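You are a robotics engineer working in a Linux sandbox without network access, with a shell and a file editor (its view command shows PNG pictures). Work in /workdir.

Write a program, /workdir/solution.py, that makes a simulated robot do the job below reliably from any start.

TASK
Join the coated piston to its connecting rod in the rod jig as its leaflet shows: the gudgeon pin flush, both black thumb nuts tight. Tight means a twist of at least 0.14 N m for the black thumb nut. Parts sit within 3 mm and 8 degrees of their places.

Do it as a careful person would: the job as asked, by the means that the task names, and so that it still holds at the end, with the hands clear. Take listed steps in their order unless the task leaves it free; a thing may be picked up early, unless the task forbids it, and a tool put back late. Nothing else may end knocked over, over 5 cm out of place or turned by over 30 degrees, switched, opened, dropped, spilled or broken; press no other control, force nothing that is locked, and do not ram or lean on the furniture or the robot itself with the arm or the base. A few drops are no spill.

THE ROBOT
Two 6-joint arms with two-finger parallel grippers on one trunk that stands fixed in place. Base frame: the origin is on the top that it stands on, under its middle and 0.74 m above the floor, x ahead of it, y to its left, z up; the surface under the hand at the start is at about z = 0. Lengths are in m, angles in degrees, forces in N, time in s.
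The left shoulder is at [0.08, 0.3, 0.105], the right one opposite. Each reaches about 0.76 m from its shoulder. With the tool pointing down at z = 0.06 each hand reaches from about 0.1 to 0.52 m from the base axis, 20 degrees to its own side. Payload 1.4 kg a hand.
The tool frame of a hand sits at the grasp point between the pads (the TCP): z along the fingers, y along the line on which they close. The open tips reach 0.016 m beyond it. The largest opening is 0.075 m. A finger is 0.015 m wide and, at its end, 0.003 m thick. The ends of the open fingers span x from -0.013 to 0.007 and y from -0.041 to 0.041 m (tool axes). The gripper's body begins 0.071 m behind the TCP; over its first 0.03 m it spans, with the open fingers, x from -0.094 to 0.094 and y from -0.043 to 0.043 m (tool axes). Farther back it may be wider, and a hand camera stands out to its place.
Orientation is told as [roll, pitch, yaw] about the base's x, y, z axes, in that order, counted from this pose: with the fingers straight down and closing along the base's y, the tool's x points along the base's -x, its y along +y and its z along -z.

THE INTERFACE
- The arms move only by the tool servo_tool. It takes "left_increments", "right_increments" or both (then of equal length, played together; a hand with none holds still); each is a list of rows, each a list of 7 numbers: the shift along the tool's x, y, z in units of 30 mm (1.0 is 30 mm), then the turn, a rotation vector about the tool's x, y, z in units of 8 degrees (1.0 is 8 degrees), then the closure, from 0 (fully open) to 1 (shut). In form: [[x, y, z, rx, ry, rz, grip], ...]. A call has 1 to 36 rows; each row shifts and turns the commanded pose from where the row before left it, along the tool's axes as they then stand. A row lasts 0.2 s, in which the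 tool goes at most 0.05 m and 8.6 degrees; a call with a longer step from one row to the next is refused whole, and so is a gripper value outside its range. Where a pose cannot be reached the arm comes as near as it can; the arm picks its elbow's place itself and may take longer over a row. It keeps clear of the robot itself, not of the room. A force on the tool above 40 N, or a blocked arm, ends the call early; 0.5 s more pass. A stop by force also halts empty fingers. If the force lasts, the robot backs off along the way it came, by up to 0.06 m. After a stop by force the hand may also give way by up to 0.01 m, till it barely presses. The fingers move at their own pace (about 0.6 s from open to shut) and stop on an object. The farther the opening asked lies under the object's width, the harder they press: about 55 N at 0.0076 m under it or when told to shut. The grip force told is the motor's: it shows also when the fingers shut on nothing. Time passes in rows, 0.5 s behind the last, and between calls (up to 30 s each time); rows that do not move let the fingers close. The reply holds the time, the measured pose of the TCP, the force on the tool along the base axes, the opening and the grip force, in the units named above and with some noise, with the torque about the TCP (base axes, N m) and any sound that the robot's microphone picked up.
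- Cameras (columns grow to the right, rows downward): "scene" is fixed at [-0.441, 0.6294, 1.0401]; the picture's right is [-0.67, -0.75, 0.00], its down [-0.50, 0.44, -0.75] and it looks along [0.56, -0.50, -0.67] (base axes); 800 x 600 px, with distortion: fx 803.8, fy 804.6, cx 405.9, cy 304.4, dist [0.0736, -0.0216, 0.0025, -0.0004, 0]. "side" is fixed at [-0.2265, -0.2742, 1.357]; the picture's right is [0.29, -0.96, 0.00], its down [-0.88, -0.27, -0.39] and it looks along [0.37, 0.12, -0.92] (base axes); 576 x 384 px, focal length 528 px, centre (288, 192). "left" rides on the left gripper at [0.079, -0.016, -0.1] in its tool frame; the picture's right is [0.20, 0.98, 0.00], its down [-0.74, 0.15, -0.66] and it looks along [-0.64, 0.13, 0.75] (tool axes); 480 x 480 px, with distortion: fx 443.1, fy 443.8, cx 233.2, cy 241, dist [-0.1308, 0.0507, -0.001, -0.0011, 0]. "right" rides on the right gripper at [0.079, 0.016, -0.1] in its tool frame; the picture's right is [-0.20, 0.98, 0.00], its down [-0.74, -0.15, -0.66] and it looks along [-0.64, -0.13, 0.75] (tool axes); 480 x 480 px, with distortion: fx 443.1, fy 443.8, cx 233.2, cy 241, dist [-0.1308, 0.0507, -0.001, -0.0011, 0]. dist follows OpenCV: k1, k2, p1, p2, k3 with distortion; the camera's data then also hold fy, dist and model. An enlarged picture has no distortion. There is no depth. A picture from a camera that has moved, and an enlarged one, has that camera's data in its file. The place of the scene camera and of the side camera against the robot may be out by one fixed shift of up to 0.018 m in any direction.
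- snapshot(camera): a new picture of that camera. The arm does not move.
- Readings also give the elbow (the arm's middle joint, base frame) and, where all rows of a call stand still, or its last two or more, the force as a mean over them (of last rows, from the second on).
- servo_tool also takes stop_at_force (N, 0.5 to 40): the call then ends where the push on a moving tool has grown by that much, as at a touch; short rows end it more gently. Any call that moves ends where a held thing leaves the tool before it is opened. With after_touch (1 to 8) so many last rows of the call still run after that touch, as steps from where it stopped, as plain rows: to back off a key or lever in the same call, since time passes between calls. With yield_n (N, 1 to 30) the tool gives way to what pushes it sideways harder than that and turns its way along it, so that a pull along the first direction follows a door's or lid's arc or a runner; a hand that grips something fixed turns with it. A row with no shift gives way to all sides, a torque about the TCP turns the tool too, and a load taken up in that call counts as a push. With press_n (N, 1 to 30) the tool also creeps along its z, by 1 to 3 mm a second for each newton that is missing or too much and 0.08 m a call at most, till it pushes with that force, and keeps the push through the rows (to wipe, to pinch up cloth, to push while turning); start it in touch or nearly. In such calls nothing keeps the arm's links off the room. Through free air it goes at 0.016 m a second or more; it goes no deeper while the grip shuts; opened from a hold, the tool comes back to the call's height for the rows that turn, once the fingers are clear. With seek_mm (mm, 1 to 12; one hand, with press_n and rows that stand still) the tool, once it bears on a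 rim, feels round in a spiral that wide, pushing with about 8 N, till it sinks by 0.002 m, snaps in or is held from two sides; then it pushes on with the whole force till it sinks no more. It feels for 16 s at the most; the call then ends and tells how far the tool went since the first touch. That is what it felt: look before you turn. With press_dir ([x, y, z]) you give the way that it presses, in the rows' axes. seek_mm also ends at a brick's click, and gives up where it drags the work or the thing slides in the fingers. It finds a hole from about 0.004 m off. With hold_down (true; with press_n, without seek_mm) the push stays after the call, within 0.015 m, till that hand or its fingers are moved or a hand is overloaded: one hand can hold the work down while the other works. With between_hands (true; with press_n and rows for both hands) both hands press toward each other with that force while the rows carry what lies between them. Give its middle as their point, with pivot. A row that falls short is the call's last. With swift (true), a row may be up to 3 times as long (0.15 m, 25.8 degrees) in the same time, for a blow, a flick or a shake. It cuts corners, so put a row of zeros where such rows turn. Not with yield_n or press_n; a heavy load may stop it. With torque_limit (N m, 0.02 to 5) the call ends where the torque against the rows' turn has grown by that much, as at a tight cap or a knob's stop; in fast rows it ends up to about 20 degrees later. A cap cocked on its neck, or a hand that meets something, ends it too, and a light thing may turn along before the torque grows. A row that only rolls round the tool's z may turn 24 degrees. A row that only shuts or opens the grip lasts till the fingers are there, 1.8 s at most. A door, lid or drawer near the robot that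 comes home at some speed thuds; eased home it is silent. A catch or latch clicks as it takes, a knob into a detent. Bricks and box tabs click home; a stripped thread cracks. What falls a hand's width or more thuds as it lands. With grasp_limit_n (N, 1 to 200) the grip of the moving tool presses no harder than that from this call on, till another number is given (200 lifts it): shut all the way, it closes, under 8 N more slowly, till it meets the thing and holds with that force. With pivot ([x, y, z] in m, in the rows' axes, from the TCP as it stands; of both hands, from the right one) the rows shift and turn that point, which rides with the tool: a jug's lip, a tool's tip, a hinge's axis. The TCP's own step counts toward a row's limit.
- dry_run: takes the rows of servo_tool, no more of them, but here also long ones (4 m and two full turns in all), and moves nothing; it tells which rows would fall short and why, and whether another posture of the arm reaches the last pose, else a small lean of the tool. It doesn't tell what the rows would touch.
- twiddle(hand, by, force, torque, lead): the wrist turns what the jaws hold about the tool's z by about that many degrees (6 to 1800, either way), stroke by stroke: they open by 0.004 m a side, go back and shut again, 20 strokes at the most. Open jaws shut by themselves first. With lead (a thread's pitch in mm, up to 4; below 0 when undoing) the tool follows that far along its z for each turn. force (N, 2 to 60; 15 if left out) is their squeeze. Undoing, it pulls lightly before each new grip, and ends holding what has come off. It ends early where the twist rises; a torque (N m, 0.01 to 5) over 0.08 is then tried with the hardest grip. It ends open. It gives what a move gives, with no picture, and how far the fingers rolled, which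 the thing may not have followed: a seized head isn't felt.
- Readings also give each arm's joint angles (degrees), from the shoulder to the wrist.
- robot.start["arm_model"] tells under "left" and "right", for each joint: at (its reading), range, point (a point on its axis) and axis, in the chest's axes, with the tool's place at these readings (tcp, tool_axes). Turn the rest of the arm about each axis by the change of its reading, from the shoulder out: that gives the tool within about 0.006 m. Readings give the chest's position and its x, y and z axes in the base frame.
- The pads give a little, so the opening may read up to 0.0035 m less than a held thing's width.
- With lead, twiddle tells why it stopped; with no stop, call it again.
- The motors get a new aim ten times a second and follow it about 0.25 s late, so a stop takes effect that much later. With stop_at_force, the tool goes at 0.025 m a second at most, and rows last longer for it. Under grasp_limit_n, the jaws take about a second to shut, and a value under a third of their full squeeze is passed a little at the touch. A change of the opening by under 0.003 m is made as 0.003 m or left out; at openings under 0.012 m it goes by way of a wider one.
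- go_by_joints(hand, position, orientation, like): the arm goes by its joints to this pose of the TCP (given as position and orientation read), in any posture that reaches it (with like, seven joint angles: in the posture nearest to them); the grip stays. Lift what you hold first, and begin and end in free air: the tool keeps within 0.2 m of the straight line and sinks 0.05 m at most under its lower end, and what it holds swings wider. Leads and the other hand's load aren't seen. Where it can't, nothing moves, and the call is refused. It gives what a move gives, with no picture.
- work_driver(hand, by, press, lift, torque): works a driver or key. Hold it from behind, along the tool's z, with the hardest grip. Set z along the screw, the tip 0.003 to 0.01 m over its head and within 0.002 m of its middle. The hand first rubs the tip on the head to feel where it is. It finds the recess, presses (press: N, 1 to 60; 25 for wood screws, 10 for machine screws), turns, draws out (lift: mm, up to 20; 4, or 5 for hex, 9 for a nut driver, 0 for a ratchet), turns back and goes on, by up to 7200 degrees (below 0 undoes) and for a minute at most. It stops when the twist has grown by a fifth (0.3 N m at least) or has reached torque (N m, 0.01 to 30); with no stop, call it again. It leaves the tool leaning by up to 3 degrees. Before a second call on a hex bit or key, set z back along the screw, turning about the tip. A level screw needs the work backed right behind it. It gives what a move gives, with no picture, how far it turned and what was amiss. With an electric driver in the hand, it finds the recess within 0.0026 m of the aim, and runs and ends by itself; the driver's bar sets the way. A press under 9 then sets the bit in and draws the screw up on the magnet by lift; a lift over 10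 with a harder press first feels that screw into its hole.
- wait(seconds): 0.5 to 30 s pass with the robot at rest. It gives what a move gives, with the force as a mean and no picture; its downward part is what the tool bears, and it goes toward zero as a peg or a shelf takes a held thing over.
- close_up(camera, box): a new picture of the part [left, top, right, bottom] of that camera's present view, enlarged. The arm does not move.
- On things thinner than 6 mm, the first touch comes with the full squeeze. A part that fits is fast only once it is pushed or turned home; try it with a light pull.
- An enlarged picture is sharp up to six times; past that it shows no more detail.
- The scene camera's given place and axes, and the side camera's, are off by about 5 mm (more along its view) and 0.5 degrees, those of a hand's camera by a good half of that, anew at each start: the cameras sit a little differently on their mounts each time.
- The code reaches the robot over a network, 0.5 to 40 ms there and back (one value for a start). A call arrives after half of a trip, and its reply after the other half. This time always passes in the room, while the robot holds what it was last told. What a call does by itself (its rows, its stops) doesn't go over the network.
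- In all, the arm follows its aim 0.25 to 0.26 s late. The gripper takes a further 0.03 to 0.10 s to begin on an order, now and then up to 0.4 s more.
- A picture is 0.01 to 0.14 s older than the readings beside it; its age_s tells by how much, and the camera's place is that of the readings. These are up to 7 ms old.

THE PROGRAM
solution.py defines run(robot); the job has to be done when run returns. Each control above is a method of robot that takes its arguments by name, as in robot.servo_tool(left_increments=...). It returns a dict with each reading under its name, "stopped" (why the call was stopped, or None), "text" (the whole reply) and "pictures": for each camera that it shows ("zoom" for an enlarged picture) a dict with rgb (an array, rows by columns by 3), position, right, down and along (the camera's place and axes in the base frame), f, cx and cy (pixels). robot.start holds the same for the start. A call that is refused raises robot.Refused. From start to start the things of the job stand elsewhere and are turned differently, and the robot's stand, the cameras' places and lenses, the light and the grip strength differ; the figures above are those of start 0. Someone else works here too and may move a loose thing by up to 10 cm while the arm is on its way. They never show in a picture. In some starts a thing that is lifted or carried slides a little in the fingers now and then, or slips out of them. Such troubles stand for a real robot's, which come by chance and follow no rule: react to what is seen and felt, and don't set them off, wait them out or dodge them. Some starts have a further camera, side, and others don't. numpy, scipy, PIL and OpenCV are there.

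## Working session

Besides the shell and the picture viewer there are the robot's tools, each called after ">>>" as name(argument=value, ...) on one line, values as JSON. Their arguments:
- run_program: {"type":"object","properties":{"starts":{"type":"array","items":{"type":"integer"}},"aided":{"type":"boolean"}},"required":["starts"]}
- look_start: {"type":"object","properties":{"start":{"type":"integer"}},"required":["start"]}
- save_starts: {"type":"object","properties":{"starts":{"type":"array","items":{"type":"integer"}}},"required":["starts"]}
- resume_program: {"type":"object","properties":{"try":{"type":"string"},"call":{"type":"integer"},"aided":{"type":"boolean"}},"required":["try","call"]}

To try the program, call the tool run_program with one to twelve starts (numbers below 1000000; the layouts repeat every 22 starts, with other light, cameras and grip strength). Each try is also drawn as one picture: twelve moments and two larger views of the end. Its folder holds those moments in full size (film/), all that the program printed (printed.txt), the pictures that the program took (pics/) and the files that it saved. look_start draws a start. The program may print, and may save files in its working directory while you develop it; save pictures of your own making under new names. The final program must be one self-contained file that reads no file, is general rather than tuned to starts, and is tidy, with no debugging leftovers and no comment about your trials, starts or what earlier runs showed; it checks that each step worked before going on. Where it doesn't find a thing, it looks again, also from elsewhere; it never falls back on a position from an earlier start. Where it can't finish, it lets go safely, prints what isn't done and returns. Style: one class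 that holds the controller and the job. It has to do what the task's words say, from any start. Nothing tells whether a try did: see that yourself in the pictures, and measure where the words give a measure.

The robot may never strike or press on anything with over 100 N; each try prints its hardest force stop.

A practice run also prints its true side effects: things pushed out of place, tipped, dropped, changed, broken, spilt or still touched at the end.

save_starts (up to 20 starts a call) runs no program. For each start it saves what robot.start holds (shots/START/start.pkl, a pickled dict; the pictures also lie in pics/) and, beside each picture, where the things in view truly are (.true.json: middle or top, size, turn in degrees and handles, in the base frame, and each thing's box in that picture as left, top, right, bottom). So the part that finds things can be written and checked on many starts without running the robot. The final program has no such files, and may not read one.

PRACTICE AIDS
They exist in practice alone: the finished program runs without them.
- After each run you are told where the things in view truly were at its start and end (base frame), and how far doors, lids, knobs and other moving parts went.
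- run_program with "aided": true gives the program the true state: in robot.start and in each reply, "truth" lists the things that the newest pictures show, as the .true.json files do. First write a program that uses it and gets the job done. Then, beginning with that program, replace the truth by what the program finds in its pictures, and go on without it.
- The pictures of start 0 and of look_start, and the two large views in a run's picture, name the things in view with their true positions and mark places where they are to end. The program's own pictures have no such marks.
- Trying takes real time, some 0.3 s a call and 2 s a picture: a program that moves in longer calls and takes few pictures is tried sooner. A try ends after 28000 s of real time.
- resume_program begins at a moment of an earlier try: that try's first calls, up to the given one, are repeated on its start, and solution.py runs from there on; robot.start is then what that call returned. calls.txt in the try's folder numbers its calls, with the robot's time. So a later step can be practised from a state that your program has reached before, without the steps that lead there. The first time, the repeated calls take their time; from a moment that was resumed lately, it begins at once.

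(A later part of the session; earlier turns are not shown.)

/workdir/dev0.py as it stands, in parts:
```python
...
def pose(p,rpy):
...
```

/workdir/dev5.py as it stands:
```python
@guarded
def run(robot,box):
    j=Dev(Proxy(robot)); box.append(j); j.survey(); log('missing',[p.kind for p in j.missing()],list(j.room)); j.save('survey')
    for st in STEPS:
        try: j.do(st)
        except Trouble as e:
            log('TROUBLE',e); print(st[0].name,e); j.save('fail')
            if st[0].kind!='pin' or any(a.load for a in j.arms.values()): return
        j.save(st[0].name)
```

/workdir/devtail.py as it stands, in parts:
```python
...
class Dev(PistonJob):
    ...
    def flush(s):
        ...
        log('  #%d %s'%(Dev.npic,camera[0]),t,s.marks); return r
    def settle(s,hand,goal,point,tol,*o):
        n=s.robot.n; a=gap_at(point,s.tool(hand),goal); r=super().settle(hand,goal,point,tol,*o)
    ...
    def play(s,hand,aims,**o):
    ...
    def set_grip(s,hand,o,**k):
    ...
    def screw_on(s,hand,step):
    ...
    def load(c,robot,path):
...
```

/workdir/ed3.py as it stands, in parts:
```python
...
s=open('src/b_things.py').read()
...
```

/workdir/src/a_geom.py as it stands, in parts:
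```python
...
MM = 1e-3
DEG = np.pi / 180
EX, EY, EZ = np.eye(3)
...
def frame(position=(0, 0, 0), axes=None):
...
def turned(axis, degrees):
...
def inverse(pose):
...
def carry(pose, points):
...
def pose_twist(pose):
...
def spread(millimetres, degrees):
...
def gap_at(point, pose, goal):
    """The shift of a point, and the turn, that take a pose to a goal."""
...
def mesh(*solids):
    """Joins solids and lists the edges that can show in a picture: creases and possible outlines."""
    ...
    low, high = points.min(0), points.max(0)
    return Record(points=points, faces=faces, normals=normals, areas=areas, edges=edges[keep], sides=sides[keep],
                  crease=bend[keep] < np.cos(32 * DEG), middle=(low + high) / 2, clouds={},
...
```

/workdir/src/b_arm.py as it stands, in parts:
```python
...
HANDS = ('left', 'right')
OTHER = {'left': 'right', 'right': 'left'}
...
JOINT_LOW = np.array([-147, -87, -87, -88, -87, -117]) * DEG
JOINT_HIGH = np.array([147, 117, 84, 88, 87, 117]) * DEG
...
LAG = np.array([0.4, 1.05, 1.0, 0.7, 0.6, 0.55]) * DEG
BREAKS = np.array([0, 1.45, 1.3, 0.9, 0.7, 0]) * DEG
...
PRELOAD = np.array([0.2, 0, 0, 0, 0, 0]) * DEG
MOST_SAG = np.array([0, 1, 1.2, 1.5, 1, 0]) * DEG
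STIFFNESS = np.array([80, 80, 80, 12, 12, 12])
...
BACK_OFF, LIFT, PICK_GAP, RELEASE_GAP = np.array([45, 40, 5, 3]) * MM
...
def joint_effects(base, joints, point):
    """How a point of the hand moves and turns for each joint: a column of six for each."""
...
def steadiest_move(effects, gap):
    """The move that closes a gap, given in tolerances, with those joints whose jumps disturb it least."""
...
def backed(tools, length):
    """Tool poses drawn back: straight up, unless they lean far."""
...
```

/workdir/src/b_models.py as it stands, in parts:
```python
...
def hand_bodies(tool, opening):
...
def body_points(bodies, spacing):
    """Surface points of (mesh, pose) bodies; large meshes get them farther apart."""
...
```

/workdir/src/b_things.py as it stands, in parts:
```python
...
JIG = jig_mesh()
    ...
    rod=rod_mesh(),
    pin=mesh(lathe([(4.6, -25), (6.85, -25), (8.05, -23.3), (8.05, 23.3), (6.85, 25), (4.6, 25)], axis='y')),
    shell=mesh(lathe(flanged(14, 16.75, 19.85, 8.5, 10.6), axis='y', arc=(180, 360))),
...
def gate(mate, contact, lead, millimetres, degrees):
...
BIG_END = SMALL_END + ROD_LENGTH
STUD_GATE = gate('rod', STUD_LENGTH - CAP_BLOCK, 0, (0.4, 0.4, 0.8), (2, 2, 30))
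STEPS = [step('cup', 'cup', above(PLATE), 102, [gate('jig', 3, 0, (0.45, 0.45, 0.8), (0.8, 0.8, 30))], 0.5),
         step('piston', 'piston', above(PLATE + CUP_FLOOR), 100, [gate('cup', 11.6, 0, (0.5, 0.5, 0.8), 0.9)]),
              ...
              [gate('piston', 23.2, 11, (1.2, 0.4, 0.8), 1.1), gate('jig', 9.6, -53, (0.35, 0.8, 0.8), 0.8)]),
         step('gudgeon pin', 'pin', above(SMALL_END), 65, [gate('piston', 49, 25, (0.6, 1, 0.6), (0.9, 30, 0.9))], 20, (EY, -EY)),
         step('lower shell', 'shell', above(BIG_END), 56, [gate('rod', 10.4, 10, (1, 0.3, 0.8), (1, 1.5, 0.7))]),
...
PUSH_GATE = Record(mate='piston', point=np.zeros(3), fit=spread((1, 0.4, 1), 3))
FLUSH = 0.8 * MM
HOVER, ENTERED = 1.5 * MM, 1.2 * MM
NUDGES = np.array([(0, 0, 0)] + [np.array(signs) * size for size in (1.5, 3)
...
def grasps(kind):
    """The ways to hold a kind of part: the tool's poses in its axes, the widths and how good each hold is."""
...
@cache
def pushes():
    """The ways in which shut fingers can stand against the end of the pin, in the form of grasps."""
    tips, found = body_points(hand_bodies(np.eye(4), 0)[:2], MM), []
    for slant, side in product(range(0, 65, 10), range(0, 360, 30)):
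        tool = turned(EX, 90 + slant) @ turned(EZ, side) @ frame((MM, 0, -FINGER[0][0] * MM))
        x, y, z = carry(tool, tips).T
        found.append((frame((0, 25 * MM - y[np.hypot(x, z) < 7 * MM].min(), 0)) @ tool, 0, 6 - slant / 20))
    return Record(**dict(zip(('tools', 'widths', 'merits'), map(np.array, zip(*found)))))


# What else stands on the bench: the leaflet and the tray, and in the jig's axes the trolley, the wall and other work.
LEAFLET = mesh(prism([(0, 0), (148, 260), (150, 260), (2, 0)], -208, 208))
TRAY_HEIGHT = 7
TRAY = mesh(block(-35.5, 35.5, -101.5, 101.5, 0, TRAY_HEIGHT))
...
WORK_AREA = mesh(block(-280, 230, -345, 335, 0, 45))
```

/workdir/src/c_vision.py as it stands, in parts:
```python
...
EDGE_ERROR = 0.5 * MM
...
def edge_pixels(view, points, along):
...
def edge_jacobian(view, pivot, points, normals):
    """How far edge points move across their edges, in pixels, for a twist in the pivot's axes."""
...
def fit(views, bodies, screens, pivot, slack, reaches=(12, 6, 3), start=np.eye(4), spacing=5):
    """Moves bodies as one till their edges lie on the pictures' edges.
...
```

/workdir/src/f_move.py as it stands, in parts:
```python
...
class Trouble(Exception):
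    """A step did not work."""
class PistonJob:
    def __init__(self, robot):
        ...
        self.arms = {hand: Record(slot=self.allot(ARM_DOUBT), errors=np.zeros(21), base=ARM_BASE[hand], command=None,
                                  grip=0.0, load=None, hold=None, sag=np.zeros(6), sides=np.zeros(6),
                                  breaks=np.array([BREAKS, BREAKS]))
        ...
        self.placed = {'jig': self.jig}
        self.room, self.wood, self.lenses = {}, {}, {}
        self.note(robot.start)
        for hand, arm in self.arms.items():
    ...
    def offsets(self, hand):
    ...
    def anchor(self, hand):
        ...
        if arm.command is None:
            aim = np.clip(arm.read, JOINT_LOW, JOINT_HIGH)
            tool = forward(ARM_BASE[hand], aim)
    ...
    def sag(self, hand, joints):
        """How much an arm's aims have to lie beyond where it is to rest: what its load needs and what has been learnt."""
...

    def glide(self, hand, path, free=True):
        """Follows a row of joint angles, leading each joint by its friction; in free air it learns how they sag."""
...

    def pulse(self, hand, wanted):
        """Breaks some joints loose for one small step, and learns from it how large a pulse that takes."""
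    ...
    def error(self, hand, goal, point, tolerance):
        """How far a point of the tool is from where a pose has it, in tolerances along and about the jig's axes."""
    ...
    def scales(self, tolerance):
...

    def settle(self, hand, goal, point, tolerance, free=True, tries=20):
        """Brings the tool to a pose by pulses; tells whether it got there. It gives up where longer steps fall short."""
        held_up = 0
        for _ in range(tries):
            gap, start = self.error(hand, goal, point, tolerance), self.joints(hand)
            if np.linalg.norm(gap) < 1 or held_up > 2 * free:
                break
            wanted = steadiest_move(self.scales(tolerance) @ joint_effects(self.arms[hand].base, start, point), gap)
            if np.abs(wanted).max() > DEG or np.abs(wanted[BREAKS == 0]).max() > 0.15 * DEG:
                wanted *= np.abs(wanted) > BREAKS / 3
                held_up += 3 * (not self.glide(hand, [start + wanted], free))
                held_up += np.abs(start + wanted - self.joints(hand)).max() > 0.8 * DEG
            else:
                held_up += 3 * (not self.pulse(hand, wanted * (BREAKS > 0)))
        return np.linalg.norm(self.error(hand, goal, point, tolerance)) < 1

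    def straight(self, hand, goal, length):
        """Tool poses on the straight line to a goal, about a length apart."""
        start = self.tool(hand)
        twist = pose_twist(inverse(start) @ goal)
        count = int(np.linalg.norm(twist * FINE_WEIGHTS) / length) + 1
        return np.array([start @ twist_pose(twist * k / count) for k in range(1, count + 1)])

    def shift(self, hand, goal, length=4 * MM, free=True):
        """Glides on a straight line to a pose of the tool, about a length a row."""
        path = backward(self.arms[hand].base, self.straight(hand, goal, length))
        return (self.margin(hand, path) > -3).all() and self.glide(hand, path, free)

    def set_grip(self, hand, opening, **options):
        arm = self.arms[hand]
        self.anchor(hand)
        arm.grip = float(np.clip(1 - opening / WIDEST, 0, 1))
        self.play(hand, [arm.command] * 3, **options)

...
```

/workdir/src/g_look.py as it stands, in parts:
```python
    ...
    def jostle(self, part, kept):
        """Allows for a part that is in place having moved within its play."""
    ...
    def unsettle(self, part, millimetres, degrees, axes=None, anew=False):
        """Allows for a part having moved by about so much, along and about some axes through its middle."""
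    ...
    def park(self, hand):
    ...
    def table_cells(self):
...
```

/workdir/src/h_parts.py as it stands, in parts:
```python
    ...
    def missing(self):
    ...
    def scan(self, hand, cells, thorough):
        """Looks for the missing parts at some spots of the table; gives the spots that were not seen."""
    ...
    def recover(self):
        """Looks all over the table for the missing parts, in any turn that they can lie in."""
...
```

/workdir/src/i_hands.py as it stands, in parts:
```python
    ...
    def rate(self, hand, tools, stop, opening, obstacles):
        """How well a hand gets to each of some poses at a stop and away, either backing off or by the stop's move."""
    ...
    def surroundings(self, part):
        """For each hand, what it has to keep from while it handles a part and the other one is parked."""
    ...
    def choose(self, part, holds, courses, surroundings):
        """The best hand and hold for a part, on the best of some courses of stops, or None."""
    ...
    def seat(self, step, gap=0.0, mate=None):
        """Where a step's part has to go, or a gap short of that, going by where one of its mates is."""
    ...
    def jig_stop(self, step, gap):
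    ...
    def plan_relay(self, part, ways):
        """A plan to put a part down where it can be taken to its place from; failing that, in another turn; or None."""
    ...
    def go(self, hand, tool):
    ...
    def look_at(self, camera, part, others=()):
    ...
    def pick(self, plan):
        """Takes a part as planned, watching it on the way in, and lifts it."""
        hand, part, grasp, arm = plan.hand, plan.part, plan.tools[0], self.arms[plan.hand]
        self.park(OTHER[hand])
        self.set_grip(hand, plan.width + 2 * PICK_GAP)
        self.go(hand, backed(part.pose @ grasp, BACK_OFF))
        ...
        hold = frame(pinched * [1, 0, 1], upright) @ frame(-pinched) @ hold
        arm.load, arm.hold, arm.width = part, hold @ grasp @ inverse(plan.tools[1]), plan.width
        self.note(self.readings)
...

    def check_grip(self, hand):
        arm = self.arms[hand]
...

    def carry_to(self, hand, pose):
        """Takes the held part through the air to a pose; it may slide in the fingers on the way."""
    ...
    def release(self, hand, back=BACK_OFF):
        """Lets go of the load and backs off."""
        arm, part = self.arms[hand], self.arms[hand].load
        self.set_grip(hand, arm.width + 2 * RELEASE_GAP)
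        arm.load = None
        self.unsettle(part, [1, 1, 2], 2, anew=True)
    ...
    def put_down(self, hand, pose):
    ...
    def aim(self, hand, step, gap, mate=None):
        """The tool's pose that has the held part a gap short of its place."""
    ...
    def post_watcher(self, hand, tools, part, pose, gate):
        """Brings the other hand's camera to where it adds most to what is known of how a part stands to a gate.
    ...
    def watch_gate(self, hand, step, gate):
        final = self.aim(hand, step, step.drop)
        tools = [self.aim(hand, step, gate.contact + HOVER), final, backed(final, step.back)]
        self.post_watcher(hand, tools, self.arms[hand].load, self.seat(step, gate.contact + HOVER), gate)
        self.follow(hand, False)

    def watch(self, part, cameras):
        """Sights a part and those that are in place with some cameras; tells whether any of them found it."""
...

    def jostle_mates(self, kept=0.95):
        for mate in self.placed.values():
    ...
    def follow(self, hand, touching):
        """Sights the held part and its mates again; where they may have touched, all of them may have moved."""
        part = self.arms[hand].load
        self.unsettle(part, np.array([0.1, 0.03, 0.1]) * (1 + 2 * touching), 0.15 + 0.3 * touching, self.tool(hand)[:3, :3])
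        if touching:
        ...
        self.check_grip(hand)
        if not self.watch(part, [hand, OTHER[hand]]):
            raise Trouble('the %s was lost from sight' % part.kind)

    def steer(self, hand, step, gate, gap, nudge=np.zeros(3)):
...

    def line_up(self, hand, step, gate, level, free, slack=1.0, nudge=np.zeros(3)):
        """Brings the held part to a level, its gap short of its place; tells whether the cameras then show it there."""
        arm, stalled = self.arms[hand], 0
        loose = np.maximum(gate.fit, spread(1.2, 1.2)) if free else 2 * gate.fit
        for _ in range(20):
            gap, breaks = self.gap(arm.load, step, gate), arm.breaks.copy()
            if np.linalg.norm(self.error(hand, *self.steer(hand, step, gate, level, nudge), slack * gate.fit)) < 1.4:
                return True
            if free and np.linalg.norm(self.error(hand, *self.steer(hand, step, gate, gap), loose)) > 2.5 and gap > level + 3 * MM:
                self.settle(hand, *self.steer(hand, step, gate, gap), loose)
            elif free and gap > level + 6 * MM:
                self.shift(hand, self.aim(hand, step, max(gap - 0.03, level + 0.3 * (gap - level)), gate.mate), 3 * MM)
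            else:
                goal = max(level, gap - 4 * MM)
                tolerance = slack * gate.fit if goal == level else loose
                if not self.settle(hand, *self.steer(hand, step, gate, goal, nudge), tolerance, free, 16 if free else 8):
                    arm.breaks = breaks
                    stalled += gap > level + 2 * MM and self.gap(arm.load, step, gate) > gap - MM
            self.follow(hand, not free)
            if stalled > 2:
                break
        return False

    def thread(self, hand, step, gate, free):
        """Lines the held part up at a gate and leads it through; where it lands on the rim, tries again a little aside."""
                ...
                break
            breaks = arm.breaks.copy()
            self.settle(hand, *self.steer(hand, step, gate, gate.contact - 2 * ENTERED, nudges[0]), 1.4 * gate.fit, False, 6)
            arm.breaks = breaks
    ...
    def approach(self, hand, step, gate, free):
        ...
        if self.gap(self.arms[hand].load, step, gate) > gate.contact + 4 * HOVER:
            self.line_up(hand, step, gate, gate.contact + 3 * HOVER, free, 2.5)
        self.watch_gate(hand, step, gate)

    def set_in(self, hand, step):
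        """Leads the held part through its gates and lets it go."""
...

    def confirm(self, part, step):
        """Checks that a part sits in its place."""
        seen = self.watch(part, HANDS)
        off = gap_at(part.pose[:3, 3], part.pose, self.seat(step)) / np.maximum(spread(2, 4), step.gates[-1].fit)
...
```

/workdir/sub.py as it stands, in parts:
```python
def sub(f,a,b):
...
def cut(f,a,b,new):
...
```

View /workdir/view/m.png

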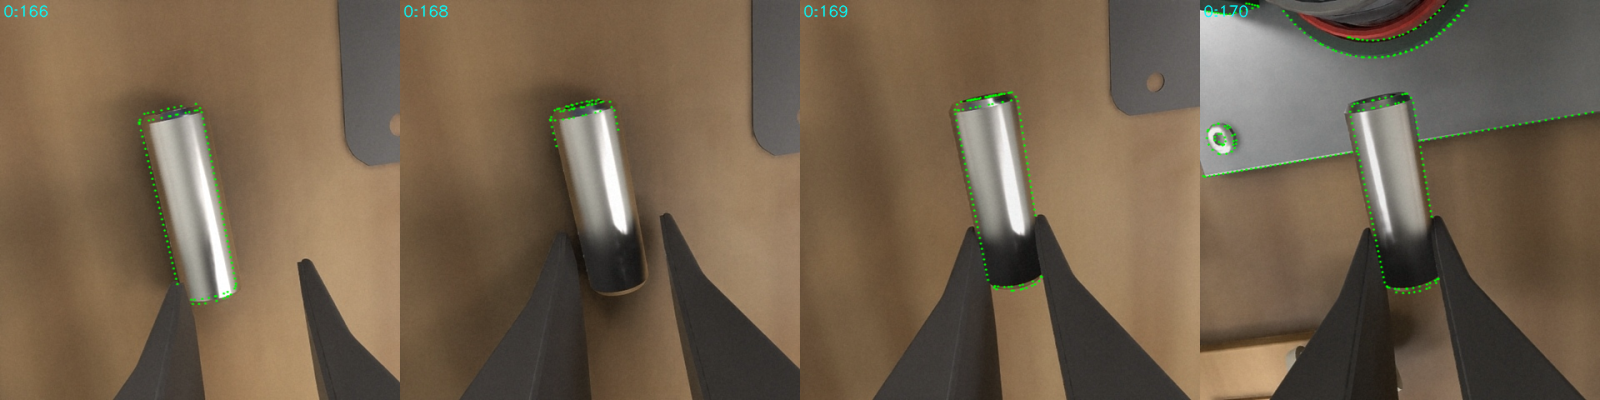

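```bash
cd /workdir && cat src/h_parts.py && grep -n -A32 "^def blur" src/c_find.py && grep -n -A22 "^def locate" src/c_find.py && grep -n "EDGE_ERROR" src/*.py
```

```text
    # ------------------------------------------------------------ finding the parts

    def prepare(self, view):
        """Adds to a view its colours, and marks the pixels that show known things."""
        view.screens = view.screens + [(POSTS, self.jig.pose)] + self.things(self.jig)
        view.colours = colour_maps(view, self.wood[view.camera])
        view.known = silhouette(view, view.screens + [self.room['furniture']], 3)
        if self.room['leaflet'][0] is LEAFLET:
            view.known |= silhouette(view, [self.room['leaflet']], 3)
        plate = silhouette(view, [(JIG, self.jig.pose)], 2) & ~view.known
        if plate.any():
            lines, scale = np.zeros(plate.shape, np.uint8), pixels_per_metre(view, self.jig.pose[:3, 3])
            for spot in project(view, visible_edges(view, [(JIG, self.jig.pose)], [], 2)[0]):
                cv2.circle(lines, spot.round().astype(int), int(2 * MM * scale) + 1, 1, -1)
            differs = standing_out(view, scale) * (lines == 0)
            for colour in ('grey', 'black', 'white'):
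                view.colours[colour][plate] *= differs[plate]
        for likeness in view.colours.values():
            likeness *= ~view.known

    def floors(self, shape, pose):
        """The heights that a part can rest on where it is: the table's, and the plate's or the tray's if it is over them."""
        floors = [0.0]
        for (support, place), height in (((JIG, self.jig.pose), PLATE), (self.room.get('tray', (TRAY, None)), TRAY_HEIGHT)):
            if place is not None:
                over = np.abs(carry(inverse(place) @ pose, shape.points)[:, :2]) < support.points[:, :2].max(0) + 3 * MM
                floors += [height * MM] * int(over.all(1).any())
        return floors

    def found(self, part, view, pose):
        """Takes a fitted pose for a loose part, slid along the line of sight onto what it rests on."""
        floors, lowest = self.floors(part.shape, pose), carry(pose, part.shape.points)[:, 2].min()
        part.pose = lowered(view, part.shape, pose, min(floors, key=lambda floor: abs(floor - lowest)))
        self.unsettle(part, [4, 4, 0.7 if len(floors) == 1 else 3], [4, 4, 5], anew=True)

    def missing(self):
        return [part for part in self.parts if part.pose is None]

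    def candidates(self, view, kind, rests):
        """Fits of a kind of part at those spots of the work area where a view shows its colour."""
        shape, fits = SHAPES[kind], []
        likeness = view.colours[KINDS[kind].colour] * silhouette(view, [(WORK_AREA, self.jig.pose)])
        for spot in blob_spots(view, likeness, shape.radius, shape.radius / 2, 5):
            fits.append(part_fit(view, kind, lying_poses(kind, rests, spot), 0.7 * shape.radius, 2))
        return sorted((each for each in fits if each.shown > 0.6 and each.score > 0.3 and each.merit > 0.22),
                      key=lambda each: -each.merit)

    def identify(self, camera, part, rests, pose):
        """Enlarges a supposed part; tells whether it is that one."""
        middle = carry(pose, part.shape.middle)
        view = self.picture(camera, middle, 2 * part.shape.radius + 0.03)
        self.prepare(view)
        best = part_fit(view, part.kind, [pose] + lying_poses(part.kind, rests, middle), 0.012, 4)
        if best.score < LEAST_SCORE or best.shown < 0.7 or best.colour < 0.3:
            return False
        for kind in {other.kind for other in self.missing() if other.shape.radius > part.shape.radius}:
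            rival = part_fit(view, kind, lying_poses(kind, KINDS[kind].rests, middle), 0.025, 3)
            if rival.score > LEAST_SCORE and rival.colour > 0.3 and rival.merit > 0.8 * best.merit:
                if np.linalg.norm(carry(rival.pose, SHAPES[kind].middle) - middle) < 0.6 * SHAPES[kind].radius:
                    return False
        self.found(part, view, best.pose)
        return True

    def examine(self, view, thorough=False):
        """Finds those missing parts that a new view shows."""
        self.find_tray(view)
        self.prepare(view)
        for part in self.missing():
            rests = KINDS[part.kind].rests + KINDS[part.kind].rare * thorough
            if any(self.identify(view.camera, part, rests, each.pose) for each in self.candidates(view, part.kind, rests)[:2]):
                self.place_view(view)
                self.prepare(view)

    def scan(self, hand, cells, thorough):
        """Looks for the missing parts at some spots of the table; gives the spots that were not seen."""
        if self.missing() and len(cells):
            for view in self.scanning_views(hand, cells):
                cells = cells[~self.cells_shown(view, cells, view.screens)]
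                self.examine(view, thorough)
                if not self.missing():
                    break
        return cells

    def survey(self):
        """Finds the jig, learns both arms' errors from it and finds the parts."""
        self.find_leaflet(self.find_jig())
        self.room['unseen'] = (WORK_AREA, self.jig.pose)
        cells = self.table_cells()
        for hand in HANDS:
            for view in self.calibrating_views(hand):
                cells = cells[~self.cells_shown(view, cells, view.screens)]
                self.examine(view)
            near = cells[:, 1] > (0.05 if hand == 'left' else -1)
            cells = np.r_[cells[~near], self.scan(hand, cells[near], False)]
            self.park(hand)
        self.recover()
        del self.room['unseen']

    def recover(self):
        """Looks all over the table for the missing parts, in any turn that they can lie in."""
        cells = self.table_cells()
        for hand in HANDS[::-1]:
            if self.missing():
                cells = self.scan(hand, cells, True)
                self.park(hand)
91:def blur(view, bodies, screens, point, limit=LEANING):
92-    """The covariance that even the best fit of some bodies to a view is left with, as their meshes are not exact."""
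93-    scale, sight = pixels_per_metre(view, point), point - view.pose[:3, 3]
94-    points, along = visible_edges(view, bodies, screens, 3 * MM * scale)
95-    effects = edge_jacobian(view, frame(point), points, edge_pixels(view, points, along)[1]) / (EDGE_ERROR * scale)
96-    radius = max(shape.radius for shape, _ in bodies)
97-    depth = np.r_[sight, 0, 0, 0] * (0.15 if radius >= JIG.radius else 0.4) * MM / radius
98-    return np.linalg.inv(effects.T @ effects + np.diag(1 / limit ** 2)) + np.outer(depth, depth)
99-
100-
101-def locate(view, shape, pose, screens, prior, slack, rng):
102-    """Fits a shape whose pose has a covariance, starting from as many guesses as some slack calls for."""
103-    pivot = frame(carry(pose, shape.middle))
104-    scale = pixels_per_metre(view, pivot[:3, 3])
105-    shift, turn = slack[:3].max(), np.linalg.norm(slack[3:]) * shape.radius
106-    starts = [np.eye(4)]
107-    if max(shift, turn) * scale > 3:
108-        twists = [np.zeros(6), *rng.multivariate_normal(np.zeros(6), prior, int(min(turn * scale, 40)))]
109-        poses = [pivot @ twist_pose(twist) @ inverse(pivot) @ pose for twist in twists]
110-        starts += [each.pose @ inverse(pose) for each in search(view, shape, poses, screens, 2 * slack, 3 * shift, 4)[:2]]
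111-    fits = [fit([view], [(shape, pose)], screens, pivot, prior, (7, 4, 3), start, 4) for start in starts]
112-    return max(fits, key=lambda each: each.score - 0.002 * each.twist @ np.linalg.solve(prior, each.twist))
113-
114-
115-def colour_match(view, likeness, shape, pose, known):
116-    """Of a shape in a view: the share that shows, how much it has a colour, and how much its surroundings have."""
117-    inside = silhouette(view, [(shape, pose)])
118-    around = widened(inside, 5 * MM * pixels_per_metre(view, carry(pose, shape.middle))) & ~widened(inside, 1.5)
119-    spots = project(view, carry(pose, shape.points))
120-    framed = ((spots > 0) & (spots < view.size)).all(1).mean()
121-    shown = inside & ~known
122-    return (framed * shown.sum() / (inside.sum() + 1), likeness[shown].sum() / (shown.sum() + 1),
123-            likeness[around & ~known].sum() / (around.sum() + 1))
101:def locate(view, shape, pose, screens, prior, slack, rng):
102-    """Fits a shape whose pose has a covariance, starting from as many guesses as some slack calls for."""
103-    pivot = frame(carry(pose, shape.middle))
104-    scale = pixels_per_metre(view, pivot[:3, 3])
105-    shift, turn = slack[:3].max(), np.linalg.norm(slack[3:]) * shape.radius
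106-    starts = [np.eye(4)]
107-    if max(shift, turn) * scale > 3:
108-        twists = [np.zeros(6), *rng.multivariate_normal(np.zeros(6), prior, int(min(turn * scale, 40)))]
109-        poses = [pivot @ twist_pose(twist) @ inverse(pivot) @ pose for twist in twists]
110-        starts += [each.pose @ inverse(pose) for each in search(view, shape, poses, screens, 2 * slack, 3 * shift, 4)[:2]]
111-    fits = [fit([view], [(shape, pose)], screens, pivot, prior, (7, 4, 3), start, 4) for start in starts]
112-    return max(fits, key=lambda each: each.score - 0.002 * each.twist @ np.linalg.solve(prior, each.twist))
113-
114-
115-def colour_match(view, likeness, shape, pose, known):
116-    """Of a shape in a view: the share that shows, how much it has a colour, and how much its surroundings have."""
117-    inside = silhouette(view, [(shape, pose)])
118-    around = widened(inside, 5 * MM * pixels_per_metre(view, carry(pose, shape.middle))) & ~widened(inside, 1.5)
119-    spots = project(view, carry(pose, shape.points))
120-    framed = ((spots > 0) & (spots < view.size)).all(1).mean()
121-    shown = inside & ~known
122-    return (framed * shown.sum() / (inside.sum() + 1), likeness[shown].sum() / (shown.sum() + 1),
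123-            likeness[around & ~known].sum() / (around.sum() + 1))
src/c_find.py:95:    effects = edge_jacobian(view, frame(point), points, edge_pixels(view, points, along)[1]) / (EDGE_ERROR * scale)
src/c_vision.py:6:EDGE_ERROR = 0.5 * MM
```

```bash
cd /workdir && python off.py 24 2 400 5:59 6:84
```

```text
(no output)
```

View /workdir/view/m.png

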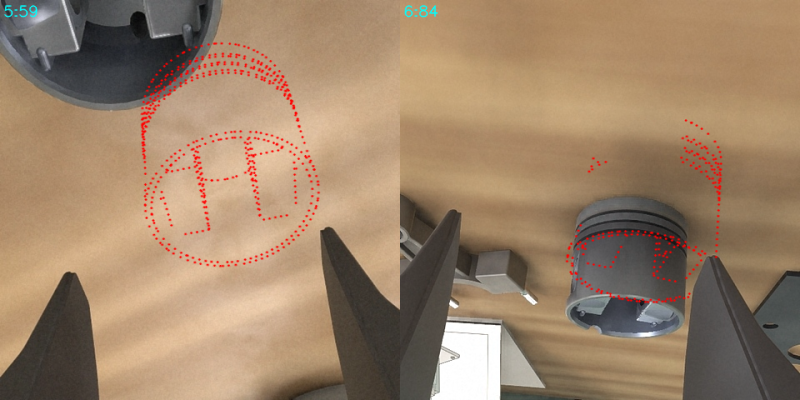

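```bash
cd /workdir
grep -n -A16 "^def mesh" src/a_geom.py; grep -n -A8 "^def spread\|^def gap_at\|^class Record\|^def joint_effects" src/*.py | cut -d- -f3- | cut -c1-170; cat sub.py; cat build.sh
```

```text
161:def mesh(*solids):
162-    """Joins solids and lists the edges that can show in a picture: creases and possible outlines."""
163-    points, faces = np.zeros((0, 3)), np.zeros((0, 3), int)
164-    for solid_points, solid_faces in solids:
165-        if np.linalg.det(solid_points[solid_faces]).sum() < 0:
166-            solid_faces = solid_faces[:, ::-1]
167-        points, faces = np.r_[points, solid_points], np.r_[faces, solid_faces + len(points)]
168-    a, b, c = points[faces].transpose(1, 0, 2)
169-    normals = np.cross(b - a, c - a)
170-    areas = np.linalg.norm(normals, axis=1) / 2
171-    faces, normals, areas = faces[areas > 1e-12], unit(normals[areas > 1e-12]), areas[areas > 1e-12]
172-    ends = np.sort(np.stack([faces, np.roll(faces, -1, axis=1)], axis=2).reshape(-1, 2), axis=1)
173-    order = np.lexsort(ends.T)
174-    shared = np.flatnonzero((ends[order[1:]] == ends[order[:-1]]).all(1))
175-    edges, sides = ends[order[shared]], np.c_[order[shared], order[shared + 1]] // 3
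176-    bend = np.sum(normals[sides[:, 0]] * normals[sides[:, 1]], axis=1)
177-    keep = bend < np.cos(1 * DEG)
src/a_geom.py:60:def spread(millimetres, degrees):
    return np.r_[np.ones(3) * millimetres * MM, np.ones(3) * degrees * DEG]


def twist_effects(pose, point):
    """How a point moves and turns in the room for a twist in the axes of a pose."""
    axes = pose[:3, :3].T
    return np.r_[np.c_[axes, 0 * axes], np.c_[np.cross(axes, point - pose[:3, 3]), axes]].T


src/a_geom.py:70:def gap_at(point, pose, goal):
    """The shift of a point, and the turn, that take a pose to a goal."""
    return pose_twist(frame(-point) @ goal @ inverse(pose) @ frame(point))


def square_root(covariance):
    scale = np.outer(FINE_WEIGHTS, FINE_WEIGHTS)
    values, vectors = np.linalg.eigh(covariance * scale)
    return (vectors * np.sqrt(values)) @ vectors.T / FINE_WEIGHTS[:, None]

src/b_arm.py:82:def joint_effects(base, joints, point):
    """How a point of the hand moves and turns for each joint: a column of six for each."""
    frames = link_frames(base, joints)
    axes = np.array([frames[k][:3, JOINT_AXES[k]] for k in range(6)])
    return np.c_[np.cross(axes, point - np.array([each[:3, 3] for each in frames[:6]])), axes].T


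def read_tool(readings, hand):
    axes = Rotation.from_euler('xyz', readings[hand + '_orientation'], degrees=True).as_matrix()
def sub(f,a,b):
    f='/workdir/'+(f if '.' in f else 'src/'+f+'.py'); s=open(f).read(); assert s.count(a)>=1,(f,a); open(f,'w').write(s.replace(a,b))
def cut(f,a,b,new):
    f='/workdir/'+(f if '.' in f else 'src/'+f+'.py'); s=open(f).read(); i=s.index(a); j=s.index(b,i+1) if b else len(s); open(f,'w').write(s[:i]+new+s[j:])
#!/bin/bash
# usage: build.sh [dev tail file]
cd /workdir
if [ -n "$1" ]; then T="devtail.py $1"; else T=src/z_run.py; fi
cat src/a_*.py src/b_arm.py src/b_models.py src/b_things.py src/c_vision.py src/c_find.py src/[d-y]_*.py $T > solution.py; python -c "import solution"
```

```bash
cd /workdir && sed -n 177,190p src/a_geom.py && cat > e1.py <<'EOF'
from sub import *
# gloss
sub('a_geom','def mesh(*solids):','def mesh(*solids, gloss=1.0):')
sub('a_geom','''    """Joins solids and lists the edges that can show in a picture: creases and possible outlines."""''','''    """Joins solids and lists the edges that can show in a picture: creases and possible outlines.

    Gloss tells how many times less sure than usual these edges are, where the surface mirrors what lies round it."""''')
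sub('a_geom','return Record(points=points','return Record(gloss=gloss, points=points')
sub('b_things',"(6.85, 25), (4.6, 25)], axis='y')),","(6.85, 25), (4.6, 25)], axis='y'), gloss=2.5),")
sub('c_find','''    effects = edge_jacobian(view, frame(point), points, edge_pixels(view, points, along)[1]) / (EDGE_ERROR * scale)
    radius = max(shape.radius for shape, _ in bodies)
    depth = np.r_[sight, 0, 0, 0] * (0.15 if radius >= JIG.radius else 0.4) * MM / radius
''','''    radius, gloss = max((shape.radius, shape.gloss) for shape, _ in bodies)
    effects = edge_jacobian(view, frame(point), points, edge_pixels(view, points, along)[1]) / (gloss * EDGE_ERROR * scale)
    depth = np.r_[sight, 0, 0, 0] * (0.15 if radius >= JIG.radius else 0.4) * gloss * MM / radius
''')
# arm
sub('b_arm','MOST_SAG = np.array([0, 1, 1.2, 1.5, 1, 0]) * DEG','MOST_SAG = np.array([0.9, 1, 1.2, 1.5, 1, 1]) * DEG')
sub('f_move','aim = np.clip(arm.read, JOINT_LOW, JOINT_HIGH)','aim = np.clip(arm.read + self.sag(hand, self.joints(hand)), JOINT_LOW, JOINT_HIGH)')
cut('f_move','    def glide(','    def pulse(','''    def glide(self, hand, path, free=True, push=0):
        """Follows a row of joint angles, leading each joint by its friction and a push; in free air it learns how they sag."""
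        arm, aims = self.arms[hand], []
        last = self.joints(hand)
        for joints in path:
            moving = np.abs(joints - last) > 0.08 * DEG
            arm.sides, last = np.where(moving, np.sign(joints - last), arm.sides), np.where(moving, joints, last)
            trailing = np.abs(path[-1] - last) > 0.08 * DEG
            rest = joints - self.offsets(hand) + self.sag(hand, joints)
            aims.append(rest + push + arm.sides * np.where(moving | trailing, LAG, PRELOAD))
        goal = path[-1] - self.offsets(hand)
        if not self.play(hand, [*aims, aims[-1], aims[-1], rest + arm.sides * PRELOAD]):
            return False
        learning = 0.4 * moving * (free | (BREAKS == 0) & (len(path) == 1) & ~np.any(push))
        arm.sag = np.clip(arm.sag + learning * np.clip(goal - arm.read, -DEG, DEG), -MOST_SAG, MOST_SAG)
        return True

''')
cut('f_move','    def settle(','    def straight(','''    def settle(self, hand, goal, point, tolerance, free=True, tries=20):
        """Brings the tool to a pose by pulses; tells whether it got there. It gives up where longer steps fall short."""
        arm, held_up = self.arms[hand], 0
        learnt = arm.breaks.copy(), arm.sag
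        for _ in range(tries):
            gap, start = self.error(hand, goal, point, tolerance), self.joints(hand)
            if np.linalg.norm(gap) < 1 or held_up > 2 * free:
                break
            wanted = steadiest_move(self.scales(tolerance) @ joint_effects(arm.base, start, point), gap)
            if np.abs(wanted).max() > DEG or np.abs(wanted[BREAKS == 0]).max() > 0.15 * DEG:
                wanted *= np.abs(wanted) > BREAKS / 3
                held_up += 3 * (not self.glide(hand, [start + wanted], free))
                held_up += np.abs(start + wanted - self.joints(hand)).max() > 0.8 * DEG
            else:
                held_up += 3 * (not self.pulse(hand, wanted * (BREAKS > 0)))
        there = np.linalg.norm(self.error(hand, goal, point, tolerance)) < 1
        if not there and (held_up > 2 or not free):
            arm.breaks, arm.sag = learnt
        return there

    def advance(self, hand, goal, point, tolerance, free, way, force):
        """Takes a short step along a way, with a force added if it sticks; tells whether the tool came on."""
        def left():
            return gap_at(point, self.tool(hand), goal)[:3] @ way

        enough = max(1.2 * MM, left() - MM)
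        self.settle(hand, goal, point, tolerance, free, 16 if free else 8)
        if left() > enough and force:
            push = force * way @ joint_effects(self.arms[hand].base, self.joints(hand), point)[:3] / STIFFNESS
            self.shift(hand, goal, 8 * MM, False, push)
        return left() < enough

''')
sub('f_move','def shift(self, hand, goal, length=4 * MM, free=True):','def shift(self, hand, goal, length=4 * MM, free=True, push=0):')
sub('f_move','self.glide(hand, path, free)\n\n    def set_grip','self.glide(hand, path, free, push)\n\n    def set_grip')
sub('f_move','grip=0.0, load=None, hold=None,','grip=0.0, load=None, hold=None, misses=0,')
sub('f_move',"self.room, self.wood, self.lenses = {}, {}, {}","self.room, self.wood, self.lenses = {}, {}, {}\n        self.errand = None")
# things
for a,b in (('(2, 2, 30)','(2, 2, 6)'),('(0.8, 0.8, 30)','(0.8, 0.8, 6)'),('(0.9, 30, 0.9)','(0.9, 6, 0.9)')): sub('b_things',a,b)
sub('b_things',"FLUSH = 0.8 * MM\n","FLUSH, PUSH_OPENING = 0.8 * MM, 11.5 * MM\nSHOVE, HARDEST_SHOVE = 2, 10\n")
cut('b_things','@cache\ndef pushes','\n\n# What else','''@cache
def pushes():
    """The ways in which the fingertips can stand against the pin's end, astride its hole, in the form of grasps."""
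    tips, found = body_points(hand_bodies(np.eye(4), PUSH_OPENING)[:2], MM), []
    for slant, side in product(range(0, 75, 5), (90, -90)):
        tool = turned(EX, 90 + slant) @ turned(EZ, side)
        _, y, z = carry(tool, tips).T
        found.append((frame((0, 25 * MM - y.min(), -z[y < y.min() + 0.3 * MM].mean())) @ tool, PUSH_OPENING, 6 - slant / 30))
    return Record(**dict(zip(('tools', 'widths', 'merits'), map(np.array, zip(*found)))))
''')
# finding again
sub('h_parts',"        self.recover()\n        del self.room['unseen']\n","        self.recover()\n")
cut('h_parts','    def recover(',None,'''    def recover(self, spot=None):
        """Looks for the missing parts, in any turn that they can lie in: round a spot first, then all over the table."""
        self.room['unseen'] = (WORK_AREA, self.jig.pose)
        everywhere = self.table_cells()
        near = [] if spot is None else everywhere[np.linalg.norm((everywhere - spot)[:, :2], axis=1) < 0.125]
        for cells in (near, everywhere):
            for hand in HANDS if len(near) and spot[1] > 0.05 else HANDS[::-1]:
                if self.missing() and len(cells):
                    cells = self.scan(hand, cells, True)
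                    self.park(hand)
        del self.room['unseen']
''')
# hands
sub('i_hands',"        self.park(OTHER[hand])\n        self.set_grip(hand, plan.width + 2 * PICK_GAP)","        self.errand = plan\n        self.park(OTHER[hand])\n        self.set_grip(hand, plan.width + 2 * PICK_GAP)")
sub('i_hands',"arm.load, arm.hold, arm.width = part, hold @ grasp @ inverse(plan.tools[1]), plan.width","arm.load, arm.hold, arm.width, arm.misses = part, hold @ grasp @ inverse(plan.tools[1]), plan.width, 0")
cut('i_hands','    def check_grip(','    def carry_to(','''    def holds(self, hand):
        return -4.5 * MM < self.arms[hand].opening - self.arms[hand].width < 3 * MM

    def check_grip(self, hand):
        if not self.holds(hand):
            raise Trouble('the %s is not in the hand' % self.arms[hand].load.kind)

    def check_hold(self, hand, step):
        """Checks that a part which has slid in the fingers can still be set in."""
        arm = self.arms[hand]
        if np.abs(pose_twist(arm.hold @ self.errand.tools[1]) / spread(4, 8)).max() > 1:
            obstacles, stop = self.surroundings(arm.load)[hand], self.jig_stop(step, step.drop)
            if self.rate(hand, self.aim(hand, step, step.drop)[None], stop, arm.width + 2 * RELEASE_GAP, obstacles)[0] == -np.inf:
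                raise Trouble('the %s has slid in the fingers' % arm.load.kind)

''')
sub('i_hands',"self.set_grip(hand, arm.width + 2 * RELEASE_GAP)\n        arm.load = None","self.set_grip(hand, max(arm.width, arm.opening) + 2 * RELEASE_GAP)\n        arm.load = None")
sub('i_hands',"tools = [self.aim(hand, step, gate.contact + HOVER), final, backed(final, step.back)]\n","tools = [self.aim(hand, step, gate.contact + HOVER), final, backed(final, step.back)]\n        tools += [final @ turned(EZ, roll) for roll in range(30, 360, 30) if step.kind == 'nut']\n")
cut('i_hands','    def watch(self','    def jostle_mates','''    def watch(self, part, cameras=HANDS):
        """Sights a part and those that are in place; tells whether a camera found it, or None if none could show it."""
        others = [each for each in self.placed.values() if each is not self.jig and each is not part]
        found = [self.look_at(camera, part, others) for camera in cameras]
        return max((each for each in found if each is not None), default=None)

    def inspect(self, part, gate):
        """Sights a part in the jig with both hands, each from where it sees most."""
        for hand in HANDS:
            self.post_watcher(hand, [], part, part.pose, gate)
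        return self.watch(part)

''')
sub('i_hands',"self.watch(part, HANDS)","self.watch(part)")
sub('i_hands','''        if not self.watch(part, [hand, OTHER[hand]]):
            raise''','''        found = self.watch(part, [hand, OTHER[hand]])
        arm.misses = 0 if found else arm.misses + (found is not None)
        if arm.misses > 2:
            raise''')
sub('i_hands','''        part = self.arms[hand].load
        self.unsettle(part, np.array''','''        arm, part = self.arms[hand], self.arms[hand].load
        self.unsettle(part, np.array''')
cut('i_hands','    def line_up(','    def thread(','''    def line_up(self, hand, step, gate, level, free, slack=1.0, nudge=np.zeros(3)):
        """Brings the held part to a level, its gap short of its place; tells whether the cameras then show it there."""
        arm, force = self.arms[hand], SHOVE
        loose = np.maximum(gate.fit, spread(1.2, 1.2)) if free else 2 * gate.fit
        for _ in range(25):
            gap = self.gap(arm.load, step, gate)
            if np.linalg.norm(self.error(hand, *self.steer(hand, step, gate, level, nudge), slack * gate.fit)) < 1.4:
                return True
            if free and np.linalg.norm(self.error(hand, *self.steer(hand, step, gate, gap), loose)) > 2.5 and gap > level + 3 * MM:
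                self.settle(hand, *self.steer(hand, step, gate, gap), loose)
            elif free and gap > level + 6 * MM:
                self.shift(hand, self.aim(hand, step, max(gap - 0.03, level + 0.3 * (gap - level)), gate.mate), 3 * MM)
            else:
                goal = max(level, gap - 4 * MM)
                tolerance, way = slack * gate.fit if goal == level else loose, -self.jig.pose[:3, :3] @ step.way
                if not self.advance(hand, *self.steer(hand, step, gate, goal, nudge), tolerance, free, way, force * (gap < gate.contact)):
                    force += SHOVE
            self.follow(hand, not free)
            if force > HARDEST_SHOVE:
                break
        return False

''')
sub('i_hands',"            breaks = arm.breaks.copy()\n","")
sub('i_hands',"            arm.breaks = breaks\n","")
sub('i_hands','''free, 2.5)
        self.watch_gate(hand, step, gate)
''','''free, 2.5)
        self.watch_gate(hand, step, gate)
        self.check_hold(hand, step)
''')
cut('i_hands','    def confirm(',None,'''    def sits(self, part, step, gap=0.0):
        """Tells whether a part is in its place, or a gap short of it, as far as is known."""
        limits = np.where(step.gates[-1].fit > 5 * DEG, np.pi, spread(2, 4))
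        return (np.abs(gap_at(part.pose[:3, 3], part.pose, self.seat(step, gap))) < limits).all()

    def confirm(self, part, step):
        """Checks that a part sits in its place; in doubt, from other sides too."""
        if not (self.watch(part) and self.sits(part, step)) and not (self.inspect(part, step.gates[-1]) and self.sits(part, step)):
            raise Trouble('the %s does not sit right' % step.name)
        part.place, self.placed[step.name] = step.place, part
        self.jostle(part, 0)
        self.watch(part)

    # ------------------------------------------------------------ the pin

    def push(self, hand, part, step, stance, beyond):
        """Drives the pin before the fingertips, from a little behind it to a little beyond its place."""
        gap, force, way = self.gap(part, step, PUSH_GATE), SHOVE, -self.jig.pose[:3, :3] @ step.way
        for _ in range(20):
            self.watch(self.placed['piston'])
            tips = self.tool(hand) @ inverse(stance)
            level = (self.seat(step)[:3, 3] - tips[:3, 3]) @ way
            if level < PUSH_GATE.fit[1] - beyond or force > HARDEST_SHOVE:
                break
            free = level > gap + 6 * MM
            goal = self.seat(step, gap + 2 * MM if free else max(level - 4 * MM, -beyond))
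            if not self.advance(hand, goal @ stance, tips[:3, 3], PUSH_GATE.fit * (1 + (level > 5 * MM)), free, way, force * (not free)):
                force += SHOVE
            gap = min(gap, (self.seat(step)[:3, 3] - (self.tool(hand) @ inverse(stance))[:3, 3]) @ way + beyond)
            part.pose = self.seat(step, gap)
            self.jostle_mates()

    def push_home(self, part, ways):
        """Pushes the pin in, from whichever side it stands out, till it is flush."""
        beyond, last = 0, None
        for _ in range(6):
            if not (self.watch(part) or self.inspect(part, PUSH_GATE)):
                raise Trouble('the pin was lost from sight')
            gap, step = max(((self.gap(part, step, PUSH_GATE), step) for step in ways), key=lambda each: each[0])
            if gap < FLUSH:
                return
            beyond, last = min(beyond + gap, 2.5 * MM) if step is last else 0, step
            stop = self.jig_stop(step, 3 * MM)
            stop.move, stop.back, stop.gap = stop.move * (gap + 0.012) / step.run, 0, 0
            plan = self.choose(part, pushes(), [[stop]], self.surroundings(part))
            if not plan:
                break
            hand, tools = plan.hand, [self.seat(step, level) @ plan.tools[0] for level in (0, gap + 0.012)]
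            self.park(OTHER[hand])
            self.go(hand, backed(tools[1], 0.02))
            self.set_grip(hand, PUSH_OPENING)
            self.shift(hand, tools[1])
            self.post_watcher(hand, tools, part, self.seat(step, 2 * MM), PUSH_GATE)
            self.push(hand, part, step, plan.tools[0], beyond)
            self.shift(hand, tools[1], 3 * MM, False)
            self.unsettle(part, [0.5, 1.5, 0.5], 1, self.jig.pose[:3, :3], anew=True)
        raise Trouble('the pin could not be pushed flush')

    # ------------------------------------------------------------ the steps

    def loose(self, kind):
        return [part for part in self.parts if part.kind == kind and part.place is None and part.pose is not None]

    def fetch(self, ways):
        """Takes a part for a step in a hold that it can be set in with, by way of the table where it has to."""
        for _ in range(4):
            parts = self.loose(ways[0].kind)
            plans = list(filter(None, [self.plan(part, part.pose, ways, self.surroundings(part)) for part in parts]))
            direct, plans = bool(plans), plans or list(filter(None, [self.plan_relay(part, ways) for part in parts]))
            if not plans:
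                break
            plan = max(plans, key=lambda each: each.rating + 100 * self.in_jig(each.part))
            self.pick(plan)
            if direct:
                return plan
            self.put_down(plan.hand, plan.stops[1].pose)
        raise Trouble('no way was found to take the %s' % ways[0].name)

    def in_jig(self, part):
        x, y, z = carry(inverse(self.jig.pose) @ part.pose, part.shape.middle)
        return abs(x) < 0.045 and abs(y) < 0.03 + 0.05 * (z > 0.035)

    def entered(self, part, step):
        """Tells whether a part is in its place, or, if it is the pin or a nut, on its way there."""
        gap = self.gap(part, step, step.gates[-1])
        return self.sits(part, step, np.clip(gap, 0, step.drop + 12 * MM * (part.kind == 'pin')) * (part.kind in ('pin', 'nut')))

    def attempt(self, ways):
        begun = [(part, step) for part, step in product(self.loose(ways[0].kind), ways) if self.entered(part, step)]
        if begun:
            part, step = begun[0]
        else:
            plan = self.fetch(ways)
            part, step = plan.part, plan.stops[1].step
            self.carry_to(plan.hand, self.seat(step, step.run))
            if part.kind == 'nut':
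                self.screw_on(plan.hand, step)
            else:
                self.set_in(plan.hand, step)
        if part.kind == 'pin':
            self.push_home(part, ways)
        self.confirm(part, step)

    def empty_hands(self):
        """Puts back what a hand still holds, and parks both."""
        for hand, arm in self.arms.items():
            if arm.load and self.holds(hand):
                step = getattr(self.errand.stops[1], 'step', None)
                if step and self.in_jig(arm.load):
                    self.shift(hand, frame(self.seat(step, step.run)[:3, 3] - self.seat(step, self.gap(arm.load, step, step.gates[-1]))[:3, 3])
                               @ self.tool(hand), 3 * MM, False)
                self.put_down(hand, self.errand.stops[0].pose)
            elif arm.load:
                self.release(hand)
            elif not self.park(hand):
                self.shift(hand, backed(self.tool(hand), BACK_OFF), 3 * MM, False)
        for hand in HANDS:
            self.park(hand)

    def regroup(self, ways):
        """After a mishap: empties the hands and finds the part that was being handled anew."""
        self.empty_hands()
        part, spot = self.errand and self.errand.part, None
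        if part and part.place is None and part.pose is not None:
            spot = part.pose[:3, 3]
            for guess in [part.pose, self.seat(ways[0])] * int(self.in_jig(part)):
                part.pose = guess
                self.unsettle(part, 2, 3, anew=True)
                if self.inspect(part, ways[0].gates[-1]):
                    break
            else:
                part.pose = None
        self.errand = None
        for hand in HANDS:
            self.park(hand)
        self.recover(spot)

    def do(self, ways):
        """Carries out a step, starting afresh where something goes wrong; tells whether it is done."""
        for attempt in range(ATTEMPTS):
            try:
                if attempt:
                    self.regroup(ways)
                self.attempt(ways)
                return True
            except (Trouble, self.robot.Refused) as trouble:
                print('At the %s: %s.' % (ways[0].name, trouble))
        return False
''')
sub('b_things',"SHOVE, HARDEST_SHOVE = 2, 10\n","SHOVE, HARDEST_SHOVE = 2, 10\nATTEMPTS = 6\n")
EOF
python e1.py && ./build.sh dev5.py
```

```text
    keep = bend < np.cos(1 * DEG)
    low, high = points.min(0), points.max(0)
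    return Record(points=points, faces=faces, normals=normals, areas=areas, edges=edges[keep], sides=sides[keep],
                  crease=bend[keep] < np.cos(32 * DEG), middle=(low + high) / 2, clouds={},
                  radius=np.linalg.norm(points - (low + high) / 2, axis=1).max())


def surface_points(shape, spacing):
    """Points spread over a mesh, about a spacing apart, with its corners."""
    rng = np.random.default_rng(0)
    count = int(6 * shape.areas.sum() / spacing ** 2)
    chosen = shape.faces[rng.choice(len(shape.faces), count, p=shape.areas / shape.areas.sum())]
    points = np.r_[shape.points, np.einsum('ij,ijk->ik', rng.dirichlet([1, 1, 1], count), shape.points[chosen])]
    return points[np.unique(np.round(points / spacing), axis=0, return_index=True)[1]]
```

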